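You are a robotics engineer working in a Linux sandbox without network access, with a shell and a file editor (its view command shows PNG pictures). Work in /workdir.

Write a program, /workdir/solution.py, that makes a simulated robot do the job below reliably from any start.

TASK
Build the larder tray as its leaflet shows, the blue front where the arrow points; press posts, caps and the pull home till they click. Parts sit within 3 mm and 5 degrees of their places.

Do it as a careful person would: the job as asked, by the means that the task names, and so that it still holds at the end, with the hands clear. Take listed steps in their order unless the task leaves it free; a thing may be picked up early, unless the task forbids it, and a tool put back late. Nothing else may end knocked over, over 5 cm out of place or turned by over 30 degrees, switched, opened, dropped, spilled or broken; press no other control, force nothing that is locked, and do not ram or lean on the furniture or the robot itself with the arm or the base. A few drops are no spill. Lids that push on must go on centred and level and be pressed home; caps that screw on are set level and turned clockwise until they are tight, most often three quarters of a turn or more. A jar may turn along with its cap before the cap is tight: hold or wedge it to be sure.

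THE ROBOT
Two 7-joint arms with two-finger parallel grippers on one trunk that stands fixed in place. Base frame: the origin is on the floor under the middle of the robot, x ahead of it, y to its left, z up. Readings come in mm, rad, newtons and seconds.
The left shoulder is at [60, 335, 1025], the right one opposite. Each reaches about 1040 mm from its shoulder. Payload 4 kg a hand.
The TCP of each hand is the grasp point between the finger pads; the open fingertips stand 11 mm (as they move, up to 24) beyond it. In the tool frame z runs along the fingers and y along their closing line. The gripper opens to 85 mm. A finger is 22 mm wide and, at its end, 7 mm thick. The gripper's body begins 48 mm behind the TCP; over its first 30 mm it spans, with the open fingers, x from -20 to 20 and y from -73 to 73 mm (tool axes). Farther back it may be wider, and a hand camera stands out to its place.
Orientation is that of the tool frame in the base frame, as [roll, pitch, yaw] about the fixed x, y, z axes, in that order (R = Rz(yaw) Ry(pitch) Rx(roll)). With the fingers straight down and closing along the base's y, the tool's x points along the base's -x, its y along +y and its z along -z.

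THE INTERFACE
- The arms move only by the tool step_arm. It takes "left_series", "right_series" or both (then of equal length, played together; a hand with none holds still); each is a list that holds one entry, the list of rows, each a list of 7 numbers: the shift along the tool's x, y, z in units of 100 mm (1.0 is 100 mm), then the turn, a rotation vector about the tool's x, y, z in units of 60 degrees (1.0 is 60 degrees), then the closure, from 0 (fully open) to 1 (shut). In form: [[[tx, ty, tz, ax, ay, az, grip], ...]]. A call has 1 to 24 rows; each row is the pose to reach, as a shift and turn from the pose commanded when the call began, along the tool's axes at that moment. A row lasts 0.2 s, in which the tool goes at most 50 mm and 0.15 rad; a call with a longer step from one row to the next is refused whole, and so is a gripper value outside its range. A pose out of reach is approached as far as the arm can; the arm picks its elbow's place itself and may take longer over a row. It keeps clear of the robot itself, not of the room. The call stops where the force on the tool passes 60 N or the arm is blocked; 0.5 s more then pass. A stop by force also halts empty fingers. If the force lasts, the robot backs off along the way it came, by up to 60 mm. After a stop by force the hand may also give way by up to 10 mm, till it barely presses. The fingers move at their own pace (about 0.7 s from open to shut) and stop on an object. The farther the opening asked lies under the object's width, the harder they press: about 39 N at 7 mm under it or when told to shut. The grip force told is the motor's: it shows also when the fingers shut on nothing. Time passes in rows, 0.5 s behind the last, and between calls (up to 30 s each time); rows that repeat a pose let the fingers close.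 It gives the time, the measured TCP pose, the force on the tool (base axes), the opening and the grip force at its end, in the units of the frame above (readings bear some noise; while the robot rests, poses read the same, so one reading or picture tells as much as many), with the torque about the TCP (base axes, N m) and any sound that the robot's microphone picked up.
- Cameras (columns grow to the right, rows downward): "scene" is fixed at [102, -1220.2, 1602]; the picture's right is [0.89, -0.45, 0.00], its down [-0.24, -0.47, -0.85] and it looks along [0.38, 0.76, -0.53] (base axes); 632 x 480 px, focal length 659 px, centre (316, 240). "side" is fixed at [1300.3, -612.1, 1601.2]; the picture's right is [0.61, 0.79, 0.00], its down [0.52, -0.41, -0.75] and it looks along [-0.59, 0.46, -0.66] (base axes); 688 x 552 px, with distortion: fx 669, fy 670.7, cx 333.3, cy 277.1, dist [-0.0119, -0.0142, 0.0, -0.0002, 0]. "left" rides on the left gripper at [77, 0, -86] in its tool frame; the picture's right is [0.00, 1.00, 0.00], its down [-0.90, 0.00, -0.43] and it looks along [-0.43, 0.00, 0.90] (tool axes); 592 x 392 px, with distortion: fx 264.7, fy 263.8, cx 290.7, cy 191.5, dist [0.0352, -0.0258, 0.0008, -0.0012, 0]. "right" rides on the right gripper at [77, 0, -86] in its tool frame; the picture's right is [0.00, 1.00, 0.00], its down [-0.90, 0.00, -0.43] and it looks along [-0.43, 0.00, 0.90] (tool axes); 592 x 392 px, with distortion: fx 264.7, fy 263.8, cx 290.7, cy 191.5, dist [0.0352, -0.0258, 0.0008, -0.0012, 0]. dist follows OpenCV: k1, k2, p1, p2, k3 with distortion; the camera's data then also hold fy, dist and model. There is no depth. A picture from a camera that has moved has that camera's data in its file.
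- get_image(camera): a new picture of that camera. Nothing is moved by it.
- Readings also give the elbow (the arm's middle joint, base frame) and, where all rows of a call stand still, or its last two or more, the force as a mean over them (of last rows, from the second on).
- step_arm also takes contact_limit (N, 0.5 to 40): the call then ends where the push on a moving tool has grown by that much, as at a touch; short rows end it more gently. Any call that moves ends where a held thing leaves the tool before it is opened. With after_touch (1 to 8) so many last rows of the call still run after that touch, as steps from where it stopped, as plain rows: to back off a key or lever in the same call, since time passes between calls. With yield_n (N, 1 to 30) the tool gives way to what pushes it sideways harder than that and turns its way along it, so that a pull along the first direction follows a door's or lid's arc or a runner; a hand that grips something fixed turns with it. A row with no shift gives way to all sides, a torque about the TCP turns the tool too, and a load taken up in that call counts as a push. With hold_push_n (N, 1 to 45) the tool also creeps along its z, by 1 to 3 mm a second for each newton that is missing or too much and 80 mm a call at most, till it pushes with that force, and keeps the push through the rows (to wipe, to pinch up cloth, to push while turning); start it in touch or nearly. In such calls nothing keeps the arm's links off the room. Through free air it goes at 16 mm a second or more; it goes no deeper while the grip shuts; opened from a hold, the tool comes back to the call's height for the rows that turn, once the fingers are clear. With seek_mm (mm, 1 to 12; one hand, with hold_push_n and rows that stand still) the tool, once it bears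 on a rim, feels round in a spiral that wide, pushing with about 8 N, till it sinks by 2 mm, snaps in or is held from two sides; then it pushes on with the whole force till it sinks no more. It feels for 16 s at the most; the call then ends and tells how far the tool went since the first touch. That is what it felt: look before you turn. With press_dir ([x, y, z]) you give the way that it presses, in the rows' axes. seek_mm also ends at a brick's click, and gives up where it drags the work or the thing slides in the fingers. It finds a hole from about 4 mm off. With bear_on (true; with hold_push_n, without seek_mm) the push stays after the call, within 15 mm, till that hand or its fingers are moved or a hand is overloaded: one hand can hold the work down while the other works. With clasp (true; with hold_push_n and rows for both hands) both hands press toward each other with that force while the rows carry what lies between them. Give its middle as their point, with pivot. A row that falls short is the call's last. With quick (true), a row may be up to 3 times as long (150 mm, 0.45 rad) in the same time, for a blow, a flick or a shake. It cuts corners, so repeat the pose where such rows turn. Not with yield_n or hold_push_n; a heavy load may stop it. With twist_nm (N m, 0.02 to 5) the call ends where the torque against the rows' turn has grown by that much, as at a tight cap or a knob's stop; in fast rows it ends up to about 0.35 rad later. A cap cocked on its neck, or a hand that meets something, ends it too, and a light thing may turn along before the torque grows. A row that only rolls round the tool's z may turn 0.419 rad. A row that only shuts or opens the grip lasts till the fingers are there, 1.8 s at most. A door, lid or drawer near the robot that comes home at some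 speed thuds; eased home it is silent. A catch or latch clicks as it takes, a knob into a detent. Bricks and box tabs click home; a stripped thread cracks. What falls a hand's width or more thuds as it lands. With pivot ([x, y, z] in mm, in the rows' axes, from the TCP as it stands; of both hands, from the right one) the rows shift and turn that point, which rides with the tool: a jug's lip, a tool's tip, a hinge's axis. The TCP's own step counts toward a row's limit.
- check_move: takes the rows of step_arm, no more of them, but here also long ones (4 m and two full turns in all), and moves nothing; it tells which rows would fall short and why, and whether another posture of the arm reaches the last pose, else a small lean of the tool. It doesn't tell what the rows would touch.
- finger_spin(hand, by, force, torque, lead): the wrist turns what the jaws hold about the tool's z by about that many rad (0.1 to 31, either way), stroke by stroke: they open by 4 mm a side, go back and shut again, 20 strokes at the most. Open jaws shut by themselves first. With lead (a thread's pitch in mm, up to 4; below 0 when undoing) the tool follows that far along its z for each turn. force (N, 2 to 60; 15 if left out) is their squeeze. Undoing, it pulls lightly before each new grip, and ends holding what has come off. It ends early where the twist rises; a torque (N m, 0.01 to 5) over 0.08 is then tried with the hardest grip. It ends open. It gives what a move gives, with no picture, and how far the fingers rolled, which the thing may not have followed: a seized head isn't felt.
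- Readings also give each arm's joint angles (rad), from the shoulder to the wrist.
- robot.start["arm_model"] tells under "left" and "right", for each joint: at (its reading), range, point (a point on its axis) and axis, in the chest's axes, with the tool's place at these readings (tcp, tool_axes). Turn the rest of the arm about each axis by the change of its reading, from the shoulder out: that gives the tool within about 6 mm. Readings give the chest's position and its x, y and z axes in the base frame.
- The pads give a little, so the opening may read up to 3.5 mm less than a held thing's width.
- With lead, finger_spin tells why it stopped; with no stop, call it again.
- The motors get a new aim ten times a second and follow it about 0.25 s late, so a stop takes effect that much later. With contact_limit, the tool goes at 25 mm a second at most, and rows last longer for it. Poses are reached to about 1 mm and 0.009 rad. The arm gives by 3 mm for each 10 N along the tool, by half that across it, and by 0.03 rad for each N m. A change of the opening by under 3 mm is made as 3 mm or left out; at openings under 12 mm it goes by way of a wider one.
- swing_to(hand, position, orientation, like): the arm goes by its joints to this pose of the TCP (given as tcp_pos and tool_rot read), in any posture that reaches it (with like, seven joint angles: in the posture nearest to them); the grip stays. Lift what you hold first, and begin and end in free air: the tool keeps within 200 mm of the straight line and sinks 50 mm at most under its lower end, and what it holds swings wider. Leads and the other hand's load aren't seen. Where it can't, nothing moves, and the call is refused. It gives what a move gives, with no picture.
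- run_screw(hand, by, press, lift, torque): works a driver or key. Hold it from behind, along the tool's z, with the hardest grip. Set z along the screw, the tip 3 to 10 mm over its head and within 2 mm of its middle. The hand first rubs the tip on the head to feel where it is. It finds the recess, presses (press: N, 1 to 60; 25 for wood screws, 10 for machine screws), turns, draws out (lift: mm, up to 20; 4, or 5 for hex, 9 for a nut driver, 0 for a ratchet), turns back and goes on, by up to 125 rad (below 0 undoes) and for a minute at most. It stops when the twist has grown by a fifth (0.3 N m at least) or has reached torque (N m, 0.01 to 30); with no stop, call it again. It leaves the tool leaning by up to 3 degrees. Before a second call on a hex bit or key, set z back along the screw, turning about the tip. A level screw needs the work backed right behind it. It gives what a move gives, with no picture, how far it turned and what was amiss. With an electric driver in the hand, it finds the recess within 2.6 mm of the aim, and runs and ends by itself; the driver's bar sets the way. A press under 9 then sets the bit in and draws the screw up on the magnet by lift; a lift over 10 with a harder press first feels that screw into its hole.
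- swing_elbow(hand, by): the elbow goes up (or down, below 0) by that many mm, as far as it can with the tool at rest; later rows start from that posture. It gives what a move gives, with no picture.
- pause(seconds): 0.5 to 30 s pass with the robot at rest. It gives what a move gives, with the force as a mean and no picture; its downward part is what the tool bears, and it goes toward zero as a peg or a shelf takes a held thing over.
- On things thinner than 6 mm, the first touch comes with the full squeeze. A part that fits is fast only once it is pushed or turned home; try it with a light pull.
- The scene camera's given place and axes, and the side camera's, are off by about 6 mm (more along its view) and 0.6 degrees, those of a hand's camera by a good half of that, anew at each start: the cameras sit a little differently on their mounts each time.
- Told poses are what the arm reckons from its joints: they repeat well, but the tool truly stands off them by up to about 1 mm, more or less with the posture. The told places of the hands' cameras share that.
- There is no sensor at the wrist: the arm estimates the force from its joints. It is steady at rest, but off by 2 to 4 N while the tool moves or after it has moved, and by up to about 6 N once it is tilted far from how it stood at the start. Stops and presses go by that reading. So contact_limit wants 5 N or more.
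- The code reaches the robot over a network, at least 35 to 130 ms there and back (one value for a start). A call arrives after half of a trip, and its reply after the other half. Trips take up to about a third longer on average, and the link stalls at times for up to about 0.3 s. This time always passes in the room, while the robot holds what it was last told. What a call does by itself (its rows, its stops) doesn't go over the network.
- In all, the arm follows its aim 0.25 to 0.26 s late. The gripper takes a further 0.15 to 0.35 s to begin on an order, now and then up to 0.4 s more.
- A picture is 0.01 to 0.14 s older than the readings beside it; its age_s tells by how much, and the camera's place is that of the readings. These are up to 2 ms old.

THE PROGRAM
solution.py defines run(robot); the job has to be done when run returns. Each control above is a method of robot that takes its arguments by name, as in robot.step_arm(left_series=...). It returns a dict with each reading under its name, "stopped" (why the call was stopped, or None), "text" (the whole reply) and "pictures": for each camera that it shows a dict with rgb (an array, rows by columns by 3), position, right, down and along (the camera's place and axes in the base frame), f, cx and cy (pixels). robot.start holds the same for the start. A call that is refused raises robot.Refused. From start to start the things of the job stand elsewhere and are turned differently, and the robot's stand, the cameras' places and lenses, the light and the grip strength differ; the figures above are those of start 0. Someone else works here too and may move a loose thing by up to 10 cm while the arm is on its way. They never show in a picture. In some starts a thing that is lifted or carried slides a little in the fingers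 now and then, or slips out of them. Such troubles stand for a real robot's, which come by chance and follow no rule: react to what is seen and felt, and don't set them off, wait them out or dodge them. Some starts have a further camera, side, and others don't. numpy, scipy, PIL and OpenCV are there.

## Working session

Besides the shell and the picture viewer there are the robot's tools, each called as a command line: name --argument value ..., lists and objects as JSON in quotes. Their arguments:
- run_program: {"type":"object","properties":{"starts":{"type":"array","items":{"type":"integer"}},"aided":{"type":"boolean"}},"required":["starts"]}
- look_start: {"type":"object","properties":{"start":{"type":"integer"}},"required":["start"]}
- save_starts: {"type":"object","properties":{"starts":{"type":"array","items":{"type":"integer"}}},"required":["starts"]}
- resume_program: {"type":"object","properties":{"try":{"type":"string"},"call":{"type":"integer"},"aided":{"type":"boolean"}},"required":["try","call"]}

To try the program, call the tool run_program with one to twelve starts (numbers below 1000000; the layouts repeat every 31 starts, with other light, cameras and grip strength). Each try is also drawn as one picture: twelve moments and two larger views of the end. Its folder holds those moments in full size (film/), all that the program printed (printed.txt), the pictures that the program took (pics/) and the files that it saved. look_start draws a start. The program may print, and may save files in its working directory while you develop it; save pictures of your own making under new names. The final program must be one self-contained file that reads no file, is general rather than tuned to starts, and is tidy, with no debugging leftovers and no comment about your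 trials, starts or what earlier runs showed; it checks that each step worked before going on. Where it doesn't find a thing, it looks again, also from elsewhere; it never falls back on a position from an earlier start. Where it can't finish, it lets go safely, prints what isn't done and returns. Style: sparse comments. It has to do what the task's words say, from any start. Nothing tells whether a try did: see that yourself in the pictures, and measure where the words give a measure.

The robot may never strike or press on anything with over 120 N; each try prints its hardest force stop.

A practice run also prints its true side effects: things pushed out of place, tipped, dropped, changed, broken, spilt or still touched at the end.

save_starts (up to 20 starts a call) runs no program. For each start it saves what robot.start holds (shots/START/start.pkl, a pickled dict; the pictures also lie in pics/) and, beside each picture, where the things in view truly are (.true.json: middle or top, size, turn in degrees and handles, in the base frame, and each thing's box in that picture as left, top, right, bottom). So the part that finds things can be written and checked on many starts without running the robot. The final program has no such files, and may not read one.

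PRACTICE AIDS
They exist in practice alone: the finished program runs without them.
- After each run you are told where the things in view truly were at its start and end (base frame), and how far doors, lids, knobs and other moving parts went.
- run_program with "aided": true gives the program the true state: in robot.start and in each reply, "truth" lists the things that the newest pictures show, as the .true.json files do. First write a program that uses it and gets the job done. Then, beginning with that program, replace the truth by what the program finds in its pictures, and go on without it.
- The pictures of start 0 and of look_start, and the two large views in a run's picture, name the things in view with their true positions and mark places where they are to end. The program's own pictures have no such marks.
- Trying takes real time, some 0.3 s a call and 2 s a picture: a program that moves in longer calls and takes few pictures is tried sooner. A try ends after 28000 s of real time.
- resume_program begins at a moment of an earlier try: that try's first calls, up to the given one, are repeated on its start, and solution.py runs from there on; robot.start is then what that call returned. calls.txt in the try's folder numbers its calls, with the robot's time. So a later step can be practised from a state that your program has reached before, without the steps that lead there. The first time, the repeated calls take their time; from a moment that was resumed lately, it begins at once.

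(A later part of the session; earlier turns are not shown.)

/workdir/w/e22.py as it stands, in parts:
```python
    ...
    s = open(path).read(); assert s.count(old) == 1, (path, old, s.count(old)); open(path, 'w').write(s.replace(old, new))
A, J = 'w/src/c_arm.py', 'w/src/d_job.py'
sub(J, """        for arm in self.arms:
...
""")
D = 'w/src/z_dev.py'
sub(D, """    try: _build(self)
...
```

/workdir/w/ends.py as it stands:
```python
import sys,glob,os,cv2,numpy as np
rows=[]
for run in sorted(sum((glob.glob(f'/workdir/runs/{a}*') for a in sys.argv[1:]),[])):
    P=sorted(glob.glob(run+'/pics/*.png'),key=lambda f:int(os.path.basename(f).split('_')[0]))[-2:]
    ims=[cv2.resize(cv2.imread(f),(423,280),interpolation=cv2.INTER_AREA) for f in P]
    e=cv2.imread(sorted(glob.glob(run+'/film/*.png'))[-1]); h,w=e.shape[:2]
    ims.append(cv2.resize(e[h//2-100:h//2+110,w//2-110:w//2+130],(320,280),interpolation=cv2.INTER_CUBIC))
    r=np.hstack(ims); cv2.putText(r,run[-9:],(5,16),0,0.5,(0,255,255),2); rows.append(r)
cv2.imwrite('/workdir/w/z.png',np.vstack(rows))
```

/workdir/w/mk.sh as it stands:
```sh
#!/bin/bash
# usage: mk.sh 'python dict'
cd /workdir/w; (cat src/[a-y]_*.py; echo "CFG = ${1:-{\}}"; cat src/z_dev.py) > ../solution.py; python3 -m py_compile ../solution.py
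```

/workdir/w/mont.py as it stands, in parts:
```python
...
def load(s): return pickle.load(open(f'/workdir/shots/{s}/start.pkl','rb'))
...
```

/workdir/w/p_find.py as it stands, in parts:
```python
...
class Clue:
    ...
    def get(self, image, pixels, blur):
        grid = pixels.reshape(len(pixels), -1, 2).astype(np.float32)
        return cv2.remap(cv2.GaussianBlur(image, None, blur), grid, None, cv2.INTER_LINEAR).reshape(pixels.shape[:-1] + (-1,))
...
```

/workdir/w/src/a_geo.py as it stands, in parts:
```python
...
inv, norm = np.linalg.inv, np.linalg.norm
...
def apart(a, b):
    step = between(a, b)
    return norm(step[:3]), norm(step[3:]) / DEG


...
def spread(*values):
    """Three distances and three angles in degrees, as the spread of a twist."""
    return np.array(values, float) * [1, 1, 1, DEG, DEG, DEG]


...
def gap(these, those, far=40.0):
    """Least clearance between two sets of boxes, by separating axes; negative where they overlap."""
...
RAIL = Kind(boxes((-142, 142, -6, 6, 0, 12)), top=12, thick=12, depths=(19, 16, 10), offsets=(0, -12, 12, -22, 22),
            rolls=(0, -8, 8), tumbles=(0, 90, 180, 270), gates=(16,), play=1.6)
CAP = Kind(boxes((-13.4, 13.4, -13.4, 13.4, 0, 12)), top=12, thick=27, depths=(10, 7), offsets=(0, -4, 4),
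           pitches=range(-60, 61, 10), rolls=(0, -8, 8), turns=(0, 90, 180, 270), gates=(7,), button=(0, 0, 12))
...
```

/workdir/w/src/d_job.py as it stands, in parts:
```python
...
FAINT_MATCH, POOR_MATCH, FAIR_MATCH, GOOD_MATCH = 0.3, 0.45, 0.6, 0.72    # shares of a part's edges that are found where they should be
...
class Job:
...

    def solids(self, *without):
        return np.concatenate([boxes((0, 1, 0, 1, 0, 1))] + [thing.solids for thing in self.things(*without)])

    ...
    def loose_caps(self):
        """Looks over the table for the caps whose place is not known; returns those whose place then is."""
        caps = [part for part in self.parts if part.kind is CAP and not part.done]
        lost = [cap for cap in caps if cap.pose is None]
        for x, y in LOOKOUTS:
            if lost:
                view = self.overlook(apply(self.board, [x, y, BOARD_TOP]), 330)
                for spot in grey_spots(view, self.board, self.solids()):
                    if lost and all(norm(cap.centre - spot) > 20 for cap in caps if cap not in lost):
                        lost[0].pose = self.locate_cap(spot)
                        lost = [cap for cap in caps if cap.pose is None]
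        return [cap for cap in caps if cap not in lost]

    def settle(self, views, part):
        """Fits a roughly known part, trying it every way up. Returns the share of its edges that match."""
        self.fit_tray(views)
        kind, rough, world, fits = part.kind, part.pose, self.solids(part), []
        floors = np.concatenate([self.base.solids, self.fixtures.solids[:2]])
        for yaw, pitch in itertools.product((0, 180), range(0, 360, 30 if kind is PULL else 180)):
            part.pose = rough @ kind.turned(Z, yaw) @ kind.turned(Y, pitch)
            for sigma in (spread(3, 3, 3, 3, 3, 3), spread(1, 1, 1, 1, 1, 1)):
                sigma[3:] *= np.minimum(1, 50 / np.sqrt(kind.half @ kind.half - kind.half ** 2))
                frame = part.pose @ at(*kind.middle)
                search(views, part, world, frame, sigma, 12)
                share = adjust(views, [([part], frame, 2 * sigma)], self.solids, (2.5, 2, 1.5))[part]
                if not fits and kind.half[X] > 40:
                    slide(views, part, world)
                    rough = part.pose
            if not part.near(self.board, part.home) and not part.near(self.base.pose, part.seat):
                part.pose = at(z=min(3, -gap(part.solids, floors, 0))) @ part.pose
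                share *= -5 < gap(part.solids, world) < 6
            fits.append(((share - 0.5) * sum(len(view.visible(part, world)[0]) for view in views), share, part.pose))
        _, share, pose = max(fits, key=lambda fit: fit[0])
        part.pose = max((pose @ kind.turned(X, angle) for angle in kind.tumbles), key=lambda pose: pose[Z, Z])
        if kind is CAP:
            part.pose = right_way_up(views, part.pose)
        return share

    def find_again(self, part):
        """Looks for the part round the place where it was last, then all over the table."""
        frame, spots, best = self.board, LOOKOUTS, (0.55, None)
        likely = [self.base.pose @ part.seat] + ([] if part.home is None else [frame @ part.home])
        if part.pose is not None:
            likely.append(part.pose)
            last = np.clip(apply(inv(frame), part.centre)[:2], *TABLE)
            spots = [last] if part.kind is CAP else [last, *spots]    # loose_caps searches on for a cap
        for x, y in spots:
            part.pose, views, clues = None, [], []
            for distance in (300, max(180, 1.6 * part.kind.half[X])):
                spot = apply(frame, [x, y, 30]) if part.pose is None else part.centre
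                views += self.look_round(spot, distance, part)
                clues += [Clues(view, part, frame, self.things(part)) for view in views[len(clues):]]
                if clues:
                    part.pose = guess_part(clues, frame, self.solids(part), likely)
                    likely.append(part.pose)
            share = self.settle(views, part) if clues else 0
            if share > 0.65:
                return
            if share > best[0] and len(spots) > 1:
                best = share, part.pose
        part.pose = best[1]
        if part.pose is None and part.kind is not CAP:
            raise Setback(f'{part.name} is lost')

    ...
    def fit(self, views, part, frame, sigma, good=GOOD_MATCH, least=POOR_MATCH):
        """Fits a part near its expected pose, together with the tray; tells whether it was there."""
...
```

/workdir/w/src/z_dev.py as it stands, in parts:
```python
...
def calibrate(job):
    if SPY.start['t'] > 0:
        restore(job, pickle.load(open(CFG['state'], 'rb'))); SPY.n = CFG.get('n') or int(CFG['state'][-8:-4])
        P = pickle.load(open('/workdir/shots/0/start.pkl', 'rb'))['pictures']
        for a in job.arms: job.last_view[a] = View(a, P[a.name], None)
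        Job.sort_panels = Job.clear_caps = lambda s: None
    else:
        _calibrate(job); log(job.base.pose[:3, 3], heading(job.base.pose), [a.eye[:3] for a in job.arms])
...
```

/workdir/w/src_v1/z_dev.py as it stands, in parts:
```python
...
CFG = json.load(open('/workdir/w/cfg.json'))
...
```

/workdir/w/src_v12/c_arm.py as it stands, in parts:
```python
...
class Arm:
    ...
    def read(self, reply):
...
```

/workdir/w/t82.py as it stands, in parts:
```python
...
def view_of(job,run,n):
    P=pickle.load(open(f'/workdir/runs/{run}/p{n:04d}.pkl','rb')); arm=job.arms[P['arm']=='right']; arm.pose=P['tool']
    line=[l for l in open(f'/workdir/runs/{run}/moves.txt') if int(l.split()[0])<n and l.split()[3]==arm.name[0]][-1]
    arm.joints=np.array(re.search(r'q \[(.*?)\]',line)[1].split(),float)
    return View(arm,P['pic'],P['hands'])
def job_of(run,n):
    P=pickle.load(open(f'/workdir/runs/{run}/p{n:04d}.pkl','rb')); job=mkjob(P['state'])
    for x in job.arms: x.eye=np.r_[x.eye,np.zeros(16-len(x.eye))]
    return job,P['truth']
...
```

run_program --starts '[2029]' --aided true

```text
start 2029: the program ran to its end; ended at 776 s after 554 calls; force stops 0; side effects: none; picture: runs/047_start2029/film.png
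truly, at the start (base frame, mm): side pane middle [695.0, 490.0, 785.0], turned 0.0 degrees; gallery rail middle [695.0, 335.0, 770.0], turned 0.0 degrees; side pane middle [695.0, 440.0, 785.0], turned 0.0 degrees; gallery rail middle [695.0, 287.0, 770.0], turned 0.0 degrees; front panel middle [763.0, -348.0, 803.0], turned -90.0 degrees; back panel middle [763.0, -296.0, 803.0], turned -90.0 degrees; long divider middle [695.0, 388.0, 781.0], turned 0.0 degrees; cross divider middle [763.0, -244.0, 781.0], turned -90.0 degrees; cross divider middle [763.0, -192.0, 781.0], turned -90.0 degrees; corner post middle [625.0, -171.0, 811.0], turned -90.0 degrees; post cap middle [570.0, -28.0, 758.0], turned -76.0 degrees; corner post middle [625.0, -227.0, 811.0], turned -90.0 degrees; post cap middle [521.0, -44.0, 753.0], turned 89.0 degrees; corner post middle [625.0, -283.0, 811.0], turned -90.0 degrees; post cap middle [536.0, -297.0, 758.0], turned 35.0 degrees; corner post middle [625.0, -339.0, 811.0], turned -90.0 degrees
truly, at the end (base frame, mm): side pane middle [624.0, 70.0, 797.0], turned -90.0 degrees; gallery rail middle [695.0, 335.0, 770.0], turned 0.0 degrees; side pane middle [805.0, 70.0, 797.0], turned -90.0 degrees; gallery rail middle [695.0, 287.0, 770.0], turned 0.0 degrees; front panel middle [715.0, 221.0, 815.0], turned -90.0 degrees; back panel middle [715.0, -79.0, 815.0], turned -90.0 degrees; long divider middle [714.0, 70.0, 788.0], turned -90.0 degrees; cross divider middle [715.0, 121.0, 788.0], turned -90.0 degrees; cross divider middle [715.0, 21.0, 788.0], turned -90.0 degrees; corner post middle [804.0, 220.0, 814.0], turned 0.0 degrees; post cap middle [570.0, -28.0, 758.0], turned -75.0 degrees; corner post middle [805.0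, -80.0, 814.0], turned 0.0 degrees; post cap middle [520.0, -44.0, 753.0], turned 90.0 degrees; corner post middle [624.0, 220.0, 814.0], turned -90.0 degrees; post cap middle [536.0, -297.0, 758.0], turned 35.0 degrees; corner post middle [625.0, -80.0, 814.0], turned -90.0 degrees
halted
end 554 972
```

```bash
cd /workdir; sed -n 305,335p runs/046_start2029/calls.txt | tr '\n' ';'; echo; grep "== long" runs/047_start2029/log.txt; python3 - <<'EOF'
def sub(path, old, new):
    s = open(path).read(); assert s.count(old) == 1, (path, old, s.count(old)); open(path, 'w').write(s.replace(old, new))
sub('w/src/z_dev.py', "        P = pickle.load(open('/workdir/shots/0", "        if CFG.get('fresh'):\n            for a in job.arms: a.read(SPY.start); a.aim = a.pose; a.closure = 1 - a.opening / 85\n        P = pickle.load(open('/workdir/shots/0")
EOF
ls runs/046_start2029/pics | grep png | sort -n | awk -F_ '$1>300 && $1<350' | tr '\n' ' '
```

```text
305 434.3 s step_arm;306 434.3 s check_move;307 436.1 s step_arm;308 437.7 s step_arm;309 437.8 s get_image;310 437.9 s check_move;311 440.6 s step_arm;312 440.7 s get_image;313 440.8 s check_move;314 443.0 s step_arm;315 443.1 s get_image;316 451.1 s check_move;317 454.1 s step_arm;318 454.2 s check_move;319 456.4 s step_arm;320 456.5 s get_image;321 456.6 s check_move;322 459.4 s step_arm;323 459.5 s get_image;324 459.6 s check_move;325 463.3 s step_arm;326 463.4 s get_image;327 494.9 s step_arm;328 495.0 s check_move;329 497.7 s step_arm;330 500.6 s swing_to;331 500.7 s check_move;332 502.8 s step_arm;333 502.9 s get_image;334 504.2 s step_arm;335 506.2 s step_arm;
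== long divider call 282 t=407.4 real=462 robot=424
301_left.png 302_right.png 307_left.png 308_right.png 331_left.png 347_left.png 
```

```bash
cd /workdir; w/mk.sh '{"halt":6, "stop":"side pane 1", "state":"/workdir/runs/047_start2029/s0282.pkl", "recover":1, "fresh":1, "n":305}'; sed -n 292,305p runs/046_start2029/calls.txt | tr '\n' ';'
```

```text
292 419.7 s check_move;293 422.0 s step_arm;294 422.1 s get_image;295 422.4 s check_move;296 423.4 s step_arm;297 425.3 s step_arm;298 426.7 s step_arm;299 427.9 s step_arm;300 429.8 s step_arm;301 429.9 s check_move;302 431.1 s step_arm;303 433.0 s step_arm;304 433.3 s check_move;305 434.3 s step_arm;
```

resume_program --try "046_start2029" --call 305 --aided true

```text
start 2029: the program ran to its end; ended at 1040 s after 300 calls; force stops 0; side effects: none; picture: runs/048_start2029/film.png
truly, at the start (base frame, mm): side pane middle [695.0, 490.0, 785.0], turned 0.0 degrees; gallery rail middle [695.0, 335.0, 770.0], turned 0.0 degrees; side pane middle [695.0, 440.0, 785.0], turned 0.0 degrees; gallery rail middle [695.0, 287.0, 770.0], turned 0.0 degrees; front panel middle [763.0, -348.0, 803.0], turned -90.0 degrees; back panel middle [763.0, -296.0, 803.0], turned -90.0 degrees; long divider middle [695.0, 388.0, 781.0], turned 0.0 degrees; cross divider middle [763.0, -244.0, 781.0], turned -90.0 degrees; cross divider middle [763.0, -192.0, 781.0], turned -90.0 degrees; corner post middle [625.0, -171.0, 811.0], turned -90.0 degrees; post cap middle [570.0, -28.0, 758.0], turned -76.0 degrees; corner post middle [625.0, -227.0, 811.0], turned -90.0 degrees; post cap middle [521.0, -44.0, 753.0], turned 89.0 degrees; corner post middle [625.0, -283.0, 811.0], turned -90.0 degrees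; post cap middle [536.0, -297.0, 758.0], turned 35.0 degrees; corner post middle [625.0, -339.0, 811.0], turned -90.0 degrees
truly, at the end (base frame, mm): side pane middle [695.0, 490.0, 785.0], turned 0.0 degrees; gallery rail middle [695.0, 318.0, 770.0], turned 2.0 degrees; side pane middle [695.0, 440.0, 785.0], turned 0.0 degrees; gallery rail middle [695.0, 287.0, 770.0], turned 0.0 degrees; front panel middle [763.0, -348.0, 803.0], turned -90.0 degrees; back panel middle [763.0, -296.0, 803.0], turned -90.0 degrees; long divider middle [716.0, 70.0, 788.0], turned 90.0 degrees; cross divider middle [716.0, 121.0, 788.0], turned -90.0 degrees; cross divider middle [715.0, 21.0, 788.0], turned -90.0 degrees; corner post middle [805.0, 221.0, 814.0], turned 0.0 degrees; post cap middle [570.0, -28.0, 758.0], turned -76.0 degrees; corner post middle [806.0, -79.0, 814.0], turned 0.0 degrees; post cap middle [521.0, -44.0, 753.0], turned 90.0 degrees; corner post middle [625.0, 221.0, 814.0], turned -90.0 degrees; post cap middle [536.0, -297.0, 758.0], turned 35.0 degrees; corner post middle [626.0, -79.0, 814.0], turned -89.0 degrees
Setback: resumed after a setback
  settle[326] long divider 0.88 shares [0.69 0.88 0.69 0.88] odds 0.74 at [-17. 296.   3.] up [ 0.    0.98 -0.19] gap -0.9 moved 7 true[-0.09 -0.8   1.72] yaw 0.0 tilt 101
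  rescue long divider: left cost 60/59 w 6/25 roll 46 dir [ 0.41 -0.41 -0.81] patch [-136.    0.  -19.] strain [-9. 35. 13.] drag [ 0. -0.  0.] (15s)
   [337] stopped in row 2 (left hand): the held thing left the tool; the commanded pose is now the measured one
Setback: long divider slipped out of the fingers
  settle[357] long divider 0.00 shares [0.72 0.85 0.72 0.85] odds 0.72 at [ -7. 303.   4.] up [ 0.02  0.99 -0.15] gap -6.2 moved 3 true[-0.56 -0.66  1.4 ] yaw 8.0 tilt 99
  settle[381] long divider 0.00 shares [0.76 0.91 0.76 0.91] odds 0.72 at [ -7. 303.   4.] up [ 0.02 -0.99  0.15] gap -6.1 moved 5 true[-0.56 -0.63  1.55] yaw 8.0 tilt 99
  settle[402] long divider 0.00 shares [0.73 0.89 0.73 0.89] odds 0.77 at [ -7. 303.   4.] up [-0.02  0.99  0.15] gap -6.2 moved 5 true[-0.63 -0.85  1.41] yaw 8.0 tilt 99
  settle[425] long divider 0.00 shares [0.7  0.86 0.7  0.86] odds 0.70 at [ -7. 303.   4.] up [ 0.02  0.99 -0.15] gap -6.2 moved 2 true[-0.71 -0.64  1.44] yaw 8.0 tilt 99
  settle[448] long divider 0.00 shares [0.78 0.92 0.77 0.92] odds 0.75 at [ -7. 303.   4.] up [-0.02  0.99  0.15] gap -6.1 moved 5 true[-0.68 -0.65  1.49] yaw 8.0 tilt 99
  settle[470] long divider 0.70 shares [0.6  0.7  0.6  0.68] odds 0.77 at [ -4. 285.  17.] up [ 0.08 -0.99 -0.14] gap -0.4 moved 23 true[ -3.5   16.84 -11.37] yaw 8.0 tilt 99
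  rescue long divider: left cost 21/20 w 50/61 roll -0 dir [ 0.05  0.16 -0.99] patch [14. -0.  0.] strain [-58.  59.  12.] drag [ 0. -0.  0.] (15s)
  fit[476] t=867 long divider q=0.93/0.92 moved[ -6.32  14.66 -15.68  -0.3    7.14   7.06]  true[-0.74 -0.92  1.43] yaw 8.0 tilt 99
  rescue long divider: left cost 99/53 w 50/56 roll 0 dir [ 0.12  0.16 -0.98] patch [-108.   -0.    0.] strain [-73.  76.   1.] drag [0. 0. 0.] (17s)
  meeting[493] long divider q=0.91 change [0.93 0.51] slide would be -0 true[-0.28  0.07  0.64] yaw 30.0 tilt 43
  handed[500] to right w 6 cost 0 goal True
  fit[577] t=1014 cross divider 2 q=0.87/0.96 moved[-1.55  0.86 -8.43  1.25  0.26 -0.16] seat[-2.93  1.2  54.89  1.27 -0.05  0.11] true[-0.61 -0.13 -0.32] yaw -90.0 tilt 3
halted
end 603 867
```

```bash
cd /workdir; python3 - <<'EOF'
def sub(path, old, new):
    s = open(path).read(); assert s.count(old) == 1, (path, old, s.count(old)); open(path, 'w').write(s.replace(old, new))
J='w/src/d_job.py'
sub(J, """        floors = np.concatenate([self.base.solids, self.fixtures.solids[:2]])
""", """        floors = np.concatenate([self.base.solids, self.fixtures.solids[:2]])
        firm = self.solids(part, *self.lying(RAIL, CAP))
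""")
sub(J, "share *= -5 < gap(part.solids, world) < 6", "share *= gap(part.solids, firm) > -5 and gap(part.solids, world) < 6")
sub(J, """    def solids(self, *without):
""", """    def lying(self, *kinds):
        return [part for part in self.parts if part.kind in kinds and not part.done]

    def solids(self, *without):
""")
sub(J, "        caps = [part for part in self.parts if part.kind is CAP and not part.done]\n", "        caps = self.lying(CAP)\n")
sub(J, """            if share > 0.65:
                return
""", """            if share > 0.65:
                return self.refit_rails(views, part)
""")
sub(J, """    def find_again(self, part):
""", """    def refit_rails(self, views, fallen):
        \"\"\"Nothing keeps the rails on their rests from being pushed aside by a part that falls.\"\"\"
        for rail in self.lying(RAIL):
            if rail is not fallen and gap(rail.solids, fallen.solids) < 30:
                self.fit(views, rail, rail.pose, spread(1, 2, 0.1, 0, 0, 0.7), least=FAIR_MATCH)

    def find_again(self, part):
""")
EOF
cat > w/t84.py <<'EOF'
exec(open('/workdir/w/t82.py').read().split("cases=[]")[0])
import multiprocessing as mp
def one(c):
    run,n=c
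    k,pose,ok=pickle.load(open(f'/workdir/runs/{run}/f{n:04d}.pkl','rb'))
    ns=sorted(int(f[-8:-4]) for f in glob.glob(f'/workdir/runs/{run}/p0*.pkl') if int(f[-8:-4])<=n)[-6:]
    job,truth=job_of(run,ns[-1]); part=job.parts[k]; part.pose=pose; job.handled=part
    near=[r for r in job.lying(RAIL) if r is not part and gap(r.solids,part.solids)<30]
    if not near: return None
    views=[view_of(job,run,m) for m in ns]
    s=job.settle(views,part) if run[:3]=='048' else ok
    before=[r.pose for r in near]; job.refit_rails(views,part)
    err=lambda r: min(norm(r.centre-t['centre']) for t in truth) if truth else np.nan
    return f'{run} {n} {part.name} share {s:.2f} err {err(part):.1f} '+' '.join(f'{r.name} moved {apart(b,r.pose)[0]:.1f} err {err(r):.1f}' for r,b in zip(near,before))
cases=[(f.split('/')[-2],int(f[-8:-4])) for f in sorted(glob.glob('/workdir/runs/0[34]*/f0*.pkl'))]
with mp.Pool(2) as pool:
    for r in pool.imap(one,cases[::-1]):
        if r: print(r,flush=True)
EOF
OMP_NUM_THREADS=1 timeout 570 python3 w/t84.py 2>&1 | tail -30
```

```text
048_start2029 470 long divider share 0.88 err 2.9 rail 1 moved 4.9 err 12.9 rail 2 moved 0.0 err 0.9
048_start2029 448 long divider share 0.93 err 1.7 rail 1 moved 16.8 err 1.2
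048_start2029 425 long divider share 0.86 err 1.7 rail 1 moved 17.0 err 1.1
048_start2029 402 long divider share 0.89 err 1.7 rail 1 moved 17.0 err 1.1
048_start2029 381 long divider share 0.91 err 1.7 rail 1 moved 17.2 err 1.1
048_start2029 357 long divider share 0.85 err 1.6 rail 1 moved 16.7 err 1.2
048_start2029 326 long divider share 0.89 err 1.9 rail 1 moved 8.5 err 0.6
037_start2007 932 side pane 1 share 0.00 err nan rail 2 moved 31.3 err nan
037_start2007 869 side pane 1 share 0.00 err nan rail 2 moved 31.0 err nan
037_start2007 760 side pane 1 share 0.00 err nan rail 2 moved 31.1 err nan
037_start2007 696 side pane 1 share 0.00 err nan rail 2 moved 45.5 err nan
036_start2004 510 side pane 2 share 0.88 err 2.3 rail 1 moved 0.9 err 1.5 rail 2 moved 0.6 err 1.7
036_start2004 283 long divider share 0.86 err 1.4 rail 1 moved 0.8 err 1.5 rail 2 moved 0.6 err 1.8
034_start0 649 pull share 0.81 err 79.0 rail 2 moved 1.9 err 0.4
032_start1 464 side pane 2 share 1.00 err 0.9 rail 2 moved 0.7 err 0.8
032_start1 391 side pane 1 share 1.00 err 2.0 rail 1 moved 0.3 err 0.9 rail 2 moved 0.3 err 0.8
031_start2 506 long divider share 1.00 err 0.6 rail 1 moved 0.5 err 0.7 rail 2 moved 0.4 err 0.6
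031_start2 317 post 3 share 1.00 err 1.0 rail 2 moved 0.3 err 0.6
```

```bash
cd /workdir; rm -rf w/src_v13; cp -r w/src w/src_v13; w/mk.sh '{"halt":6, "stop":"cap 1", "state":"/workdir/runs/047_start2029/s0282.pkl", "recover":1, "fresh":1, "n":305}'
```

```text
(no output)
```

resume_program --try "046_start2029" --call 305 --aided true

```text
start 2029: the program ran to its end; ended at 979 s after 352 calls; force stops 0; side effects: none; picture: runs/049_start2029/film.png
truly, at the start (base frame, mm): side pane middle [695.0, 490.0, 785.0], turned 0.0 degrees; gallery rail middle [695.0, 335.0, 770.0], turned 0.0 degrees; side pane middle [695.0, 440.0, 785.0], turned 0.0 degrees; gallery rail middle [695.0, 287.0, 770.0], turned 0.0 degrees; front panel middle [763.0, -348.0, 803.0], turned -90.0 degrees; back panel middle [763.0, -296.0, 803.0], turned -90.0 degrees; long divider middle [695.0, 388.0, 781.0], turned 0.0 degrees; cross divider middle [763.0, -244.0, 781.0], turned -90.0 degrees; cross divider middle [763.0, -192.0, 781.0], turned -90.0 degrees; corner post middle [625.0, -171.0, 811.0], turned -90.0 degrees; post cap middle [570.0, -28.0, 758.0], turned -76.0 degrees; corner post middle [625.0, -227.0, 811.0], turned -90.0 degrees; post cap middle [521.0, -44.0, 753.0], turned 89.0 degrees; corner post middle [625.0, -283.0, 811.0], turned -90.0 degrees; post cap middle [536.0, -297.0, 758.0], turned 35.0 degrees; corner post middle [625.0, -339.0, 811.0], turned -90.0 degrees
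truly, at the end (base frame, mm): side pane middle [625.0, 70.0, 797.0], turned -90.0 degrees; gallery rail middle [805.0, 71.0, 854.0], turned -90.0 degrees; side pane middle [806.0, 70.0, 797.0], turned -90.0 degrees; gallery rail middle [626.0, 70.0, 854.0], turned -90.0 degrees; front panel middle [716.0, 221.0, 815.0], turned -90.0 degrees; back panel middle [716.0, -79.0, 815.0], turned -90.0 degrees; long divider middle [715.0, 71.0, 788.0], turned 90.0 degrees; cross divider middle [715.0, 121.0, 788.0], turned -90.0 degrees; cross divider middle [715.0, 21.0, 788.0], turned -90.0 degrees; corner post middle [805.0, 221.0, 814.0], turned 0.0 degrees; post cap middle [570.0, -28.0, 758.0], turned -75.0 degrees; corner post middle [806.0, -79.0, 814.0], turned 0.0 degrees; post cap middle [520.0, -44.0, 753.0], turned 90.0 degrees; corner post middle [625.0, 221.0, 814.0], turned -90.0 degrees; post cap middle [536.0, -297.0, 758.0], turned 35.0 degrees; corner post middle [626.0, -79.0, 814.0], turned -89.0 degrees
Setback: resumed after a setback
  settle[326] long divider 0.89 shares [0.69 0.89 0.69 0.89] odds 0.73 at [-17. 296.   3.] up [ 0.    0.98 -0.18] gap -0.9 moved 5 true[-0.05 -0.85  1.78] yaw 0.0 tilt 101
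  fit[326] t=465 rail 1 q=0.87/0.94 moved[-0.34 -8.53 -0.19 -0.   -0.   -3.45]  true[ 0.01 -0.11  0.75] yaw -3.0 tilt 0
  rescue long divider: left cost 63/54 w 6/20 roll 35 dir [ 0.46 -0.56 -0.69] patch [-138.    0.  -18.] strain [-10.  48.   5.] drag [-0. -0.  0.] (15s)
  meeting[346] long divider q=0.84 change [1.68 0.56] slide would be 37 true[-0.43 -1.33  0.92] yaw -2.0 tilt 86
  handed[353] to right w 6 cost 8 goal True
  fit[575] t=849 front panel q=0.82/0.73 moved[  4.46  -2.33 -13.77  -0.46   0.13  -0.24] seat[ 3.99 -1.79 96.72 -0.4   0.12 -0.34] true[-0.01  0.3   0.85] yaw -90.0 tilt 0
  fit[627] t=936 rail 1 q=0.85/0.85 moved[-0.57  1.24  0.02  4.8  -0.07  0.03] seat[-0.63  1.19  0.02  4.8  -0.07 -0.02] true[-1.46 -0.63  0.57] yaw -90.0 tilt 0
halted
end 655 762
```

```bash
cd /workdir; ls w/src; cat w/src/[a-y]_*.py > solution.py; python3 -m py_compile solution.py; cp solution.py w/final_v3.py; wc solution.py; grep -n "pkl\|pickle\|open(\|truth" solution.py | head; diff w/final_v2.py solution.py
```

```text
a_geo.py
b_vis.py
c_arm.py
d_job.py
z_dev.py
  1929  12672 101281 solution.py
1087a1088,1090
>     def lying(self, *kinds):
>         return [part for part in self.parts if part.kind in kinds and not part.done]
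> 
1236c1239
<         caps = [part for part in self.parts if part.kind is CAP and not part.done]
---
>         caps = self.lying(CAP)
1251a1255
>         firm = self.solids(part, *self.lying(RAIL, CAP))
1264c1268
<                 share *= -5 < gap(part.solids, world) < 6
---
>                 share *= gap(part.solids, firm) > -5 and gap(part.solids, world) < 6
1271a1276,1281
>     def refit_rails(self, views, fallen):
>         """Nothing keeps the rails on their rests from being pushed aside by a part that falls."""
>         for rail in self.lying(RAIL):
>             if rail is not fallen and gap(rail.solids, fallen.solids) < 30:
>                 self.fit(views, rail, rail.pose, spread(1, 2, 0.1, 0, 0, 0.7), least=FAIR_MATCH)
> 
1291c1301
<                 return
---
>                 return self.refit_rails(views, part)
1661c1671
<             self.measure(giver, afresh=True)
---
>             self.measure(giver)
```

```bash
cd /workdir; cmp solution.py w/final_v3.py && echo same; grep -n "pkl\|pickle\|open(\|truth" solution.py | head; tail -30 solution.py; ls -d */ | tail -20
```

```text
same
            except Setback as setback:
                print(f'Setback: {setback}')
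        raise Setback('too many setbacks in one step')

    def build(self):
        for arm in self.arms:
            arm.jaws(85)
            if not arm.swing_home():
                self.park(arm)
        self.persist(self.calibrate, 3)
        self.persist(self.sort_panels)
        self.persist(self.clear_caps)
        for part in self.parts:
            self.persist(functools.partial(self.mount, part))

    def withdraw(self, arm):
        if arm.load:
            self.set_down(arm)
        self.park(arm)


def run(robot):
    job = Job(robot)
    for step in (job.build, *(functools.partial(job.withdraw, arm) for arm in job.arms)):
        try:
            step()
        except Exception as error:
            print(f'Stopped: {error}')
    missing = [part.name for part in job.parts if not part.done]
    print(f'Not done: {", ".join(missing)}' if missing else 'The tray is built.')
__pycache__/
pics/
runs/
shots/
start0/
w/
```

run_program --starts '[2014,2015,2016,2017]'

```text
start 2014: the program ran to its end; ended at 1136 s after 850 calls; force stops 0; side effects: none; picture: runs/050_start2014/film.png
truly, at the start (base frame, mm): side pane middle [695.0, 390.0, 785.0], turned 0.0 degrees; gallery rail middle [695.0, 235.0, 770.0], turned 0.0 degrees; side pane middle [695.0, 340.0, 785.0], turned 0.0 degrees; gallery rail middle [695.0, 187.0, 770.0], turned 0.0 degrees; front panel middle [763.0, -448.0, 803.0], turned -90.0 degrees; back panel middle [763.0, -396.0, 803.0], turned -90.0 degrees; long divider middle [695.0, 288.0, 781.0], turned 0.0 degrees; cross divider middle [763.0, -344.0, 781.0], turned -90.0 degrees; cross divider middle [763.0, -292.0, 781.0], turned -90.0 degrees; corner post middle [625.0, -271.0, 811.0], turned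 -90.0 degrees; post cap middle [858.0, -120.0, 758.0], turned -52.0 degrees; corner post middle [625.0, -327.0, 811.0], turned -90.0 degrees; post cap middle [556.0, -157.0, 758.0], turned 110.0 degrees; corner post middle [625.0, -383.0, 811.0], turned -90.0 degrees; post cap middle [580.0, -389.0, 758.0], turned -166.0 degrees; corner post middle [625.0, -439.0, 811.0], turned -90.0 degrees
truly, at the end (base frame, mm): side pane middle [625.0, -29.0, 797.0], turned -90.0 degrees; gallery rail middle [805.0, -29.0, 854.0], turned 90.0 degrees; side pane middle [806.0, -30.0, 797.0], turned -90.0 degrees; gallery rail middle [625.0, -29.0, 854.0], turned -90.0 degrees; front panel middle [715.0, 121.0, 815.0], turned -90.0 degrees; back panel middle [715.0, -179.0, 815.0], turned -90.0 degrees; long divider middle [715.0, -29.0, 788.0], turned -90.0 degrees; cross divider middle [715.0, 21.0, 788.0], turned -90.0 degrees; cross divider middle [715.0, -79.0, 788.0], turned -90.0 degrees; corner post middle [806.0, 120.0, 814.0], turned 0.0 degrees; post cap middle [805.0, -180.0, 870.0], turned -90.0 degrees; corner post middle [805.0, -180.0, 814.0], turned -180.0 degrees; post cap middle [625.0, -179.0, 870.0], turned 90.0 degrees; corner post middle [626.0, 121.0, 814.0], turned -90.0 degrees; post cap middle [626.0, 121.0, 870.0], turned 180.0 degrees; corner post middle [625.0, -179.0, 814.0], turned -89.0 degrees
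The tray is built.

start 2015: the program ran to its end; ended at 1383 s after 962 calls; force stops 0; side effects: none; picture: runs/050_start2015/film.png
truly, at the start (base frame, mm): side pane middle [695.0, 390.0, 785.0], turned 0.0 degrees; gallery rail middle [695.0, 235.0, 770.0], turned 0.0 degrees; side pane middle [695.0, 340.0, 785.0], turned 0.0 degrees; gallery rail middle [695.0, 187.0, 770.0], turned 0.0 degrees; front panel middle [763.0, -448.0, 803.0], turned -90.0 degrees; back panel middle [763.0, -396.0, 803.0], turned -90.0 degrees; long divider middle [695.0, 288.0, 781.0], turned 0.0 degrees; cross divider middle [763.0, -344.0, 781.0], turned -90.0 degrees; cross divider middle [763.0, -292.0, 781.0], turned -90.0 degrees; corner post middle [625.0, -271.0, 811.0], turned -90.0 degrees; post cap middle [550.0, -314.0, 758.0], turned -34.0 degrees; corner post middle [625.0, -327.0, 811.0], turned -90.0 degrees; post cap middle [558.0, -206.0, 758.0], turned 123.0 degrees; corner post middle [625.0, -383.0, 811.0], turned -90.0 degrees; post cap middle [560.0, -386.0, 758.0], turned -90.0 degrees; corner post middle [625.0, -439.0, 811.0], turned -90.0 degrees
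truly, at the end (base frame, mm): side pane middle [624.0, -31.0, 797.0], turned -90.0 degrees; gallery rail middle [805.0, -31.0, 854.0], turned 90.0 degrees; side pane middle [805.0, -30.0, 797.0], turned -90.0 degrees; gallery rail middle [625.0, -31.0, 854.0], turned -90.0 degrees; front panel middle [716.0, 120.0, 815.0], turned -90.0 degrees; back panel middle [715.0, -181.0, 815.0], turned -90.0 degrees; long divider middle [715.0, -30.0, 788.0], turned -90.0 degrees; cross divider middle [715.0, 19.0, 788.0], turned -90.0 degrees; cross divider middle [715.0, -80.0, 788.0], turned -90.0 degrees; corner post middle [805.0, 119.0, 814.0], turned 0.0 degrees; post cap middle [805.0, 119.0, 870.0], turned -1.0 degrees; corner post middle [805.0, -181.0, 814.0], turned -179.0 degrees; post cap middle [625.0, 120.0, 870.0], turned 90.0 degrees; corner post middle [625.0, 120.0, 814.0], turned -90.0 degrees; post cap middle [805.0, -181.0, 870.0], turned -91.0 degrees; corner post middle [625.0, -180.0, 814.0], turned -90.0 degrees
Setback: cap 3 slipped out of the fingers
Setback: pull slipped out of the fingers
The tray is built.

start 2016: the program ran to its end; ended at 1463 s after 1000 calls; force stops 0; side effects: none; picture: runs/050_start2016/film.png
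truly, at the start (base frame, mm): side pane middle [695.0, 340.0, 785.0], turned 0.0 degrees; gallery rail middle [695.0, 185.0, 770.0], turned 0.0 degrees; side pane middle [695.0, 290.0, 785.0], turned 0.0 degrees; gallery rail middle [695.0, 137.0, 770.0], turned 0.0 degrees; front panel middle [763.0, -498.0, 803.0], turned -90.0 degrees; back panel middle [763.0, -446.0, 803.0], turned -90.0 degrees; long divider middle [695.0, 238.0, 781.0], turned 0.0 degrees; cross divider middle [763.0, -394.0, 781.0], turned -90.0 degrees; cross divider middle [763.0, -342.0, 781.0], turned -90.0 degrees; corner post middle [625.0, -321.0, 811.0], turned -90.0 degrees; post cap middle [539.0, -255.0, 758.0], turned -136.0 degrees; corner post middle [625.0, -377.0, 811.0], turned -90.0 degrees; post cap middle [538.0, -421.0, 758.0], turned -143.0 degrees; corner post middle [625.0, -433.0, 811.0], turned -90.0 degrees; post cap middle [618.0, -536.0, 753.0], turned 6.0 degrees; corner post middle [625.0, -489.0, 811.0], turned -90.0 degrees
truly, at the end (base frame, mm): side pane middle [625.0, -79.0, 797.0], turned -90.0 degrees; gallery rail middle [806.0, -79.0, 854.0], turned 90.0 degrees; side pane middle [806.0, -79.0, 797.0], turned 90.0 degrees; gallery rail middle [625.0, -79.0, 854.0], turned -90.0 degrees; front panel middle [717.0, 71.0, 815.0], turned -90.0 degrees; back panel middle [716.0, -229.0, 815.0], turned -90.0 degrees; long divider middle [715.0, -79.0, 788.0], turned -90.0 degrees; cross divider middle [715.0, -29.0, 788.0], turned -90.0 degrees; cross divider middle [715.0, -129.0, 788.0], turned -90.0 degrees; corner post middle [806.0, 70.0, 814.0], turned -90.0 degrees; post cap middle [806.0, 70.0, 870.0], turned -90.0 degrees; corner post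 middle [805.0, -230.0, 814.0], turned 0.0 degrees; post cap middle [625.0, -229.0, 870.0], turned -180.0 degrees; corner post middle [626.0, 71.0, 814.0], turned -90.0 degrees; post cap middle [626.0, 71.0, 870.0], turned 89.0 degrees; corner post middle [625.0, -229.0, 814.0], turned -90.0 degrees
Setback: post 1 slipped out of the fingers
Setback: cap 3 does not go in
Setback: cap 3 slipped out of the fingers
The tray is built.

start 2017: the program ran to its end; ended at 3550 s after 1990 calls; force stops 0; side effects: none; picture: runs/050_start2017/film.png
truly, at the start (base frame, mm): side pane middle [695.0, 390.0, 785.0], turned 0.0 degrees; gallery rail middle [695.0, 235.0, 770.0], turned 0.0 degrees; side pane middle [695.0, 340.0, 785.0], turned 0.0 degrees; gallery rail middle [695.0, 187.0, 770.0], turned 0.0 degrees; front panel middle [763.0, -448.0, 803.0], turned -90.0 degrees; back panel middle [763.0, -396.0, 803.0], turned -90.0 degrees; long divider middle [695.0, 288.0, 781.0], turned 0.0 degrees; cross divider middle [763.0, -344.0, 781.0], turned -90.0 degrees; cross divider middle [763.0, -292.0, 781.0], turned -90.0 degrees; corner post middle [625.0, -271.0, 811.0], turned -90.0 degrees; post cap middle [567.0, -437.0, 758.0], turned -94.0 degrees; corner post middle [625.0, -327.0, 811.0], turned -90.0 degrees; post cap middle [556.0, -216.0, 758.0], turned -92.0 degrees; corner post middle [625.0, -383.0, 811.0], turned -90.0 degrees; post cap middle [518.0, -393.0, 753.0], turned 169.0 degrees; corner post middle [625.0, -439.0, 811.0], turned -90.0 degrees
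truly, at the end (base frame, mm): side pane middle [625.0, -31.0, 797.0], turned -90.0 degrees; gallery rail middle [805.0, -30.0, 854.0], turned 90.0 degrees; side pane middle [805.0, -29.0, 797.0], turned -90.0 degrees; gallery rail middle [625.0, -30.0, 854.0], turned -90.0 degrees; front panel middle [715.0, 120.0, 815.0], turned -90.0 degrees; back panel middle [715.0, -180.0, 815.0], turned -90.0 degrees; long divider middle [715.0, -30.0, 788.0], turned -90.0 degrees; cross divider middle [714.0, 20.0, 788.0], turned -90.0 degrees; cross divider middle [715.0, -80.0, 788.0], turned -90.0 degrees; corner post middle [805.0, 120.0, 814.0], turned 0.0 degrees; post cap middle [625.0, 120.0, 870.0], turned -90.0 degrees; corner post middle [805.0, -180.0, 814.0], turned 180.0 degrees; post cap middle [805.0, 120.0, 870.0], turned -90.0 degrees; corner post middle [625.0, 120.0, 814.0], turned -90.0 degrees; post cap middle [926.0, 249.0, 746.0], turned -179.0 degrees; corner post middle [625.0, -180.0, 814.0], turned -90.0 degrees
Setback: cap 1 does not sit right
Setback: cap 4 was not found
Setback: the fingers missed cap 4
Setback: cap 4 was not found
Setback: cap 4 was not found
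Setback: cap 4 was not found
Setback: the fingers missed cap 4
Setback: cap 4 was not found
Setback: the fingers missed cap 4
Setback: cap 4 was not found
Setback: the fingers missed cap 4
Setback: cap 4 was not found
Setback: no free way for the left arm
Stopped: too many setbacks in one step
Not done: cap 4, pull
```

```bash
cd /workdir; ls runs/050_start2017 | head; cat runs/050_start2017/printed.txt; ls runs/050_start2017/pics | wc -l; head -5 runs/050_start2017/calls.txt; python3 w/ends.py 050
```

```text
calls.txt
film
film.png
pics
printed.txt
solution.py
Setback: cap 1 does not sit right
Setback: cap 4 was not found
Setback: the fingers missed cap 4
Setback: cap 4 was not found
Setback: cap 4 was not found
Setback: cap 4 was not found
Setback: the fingers missed cap 4
Setback: cap 4 was not found
Setback: the fingers missed cap 4
Setback: cap 4 was not found
Setback: the fingers missed cap 4
Setback: cap 4 was not found
Setback: no free way for the left arm
Stopped: too many setbacks in one step
Not done: cap 4, pull
1094
1 1.3 s step_arm
2 7.5 s swing_to
3 8.3 s step_arm
4 17.5 s swing_to
5 17.6 s check_move
```

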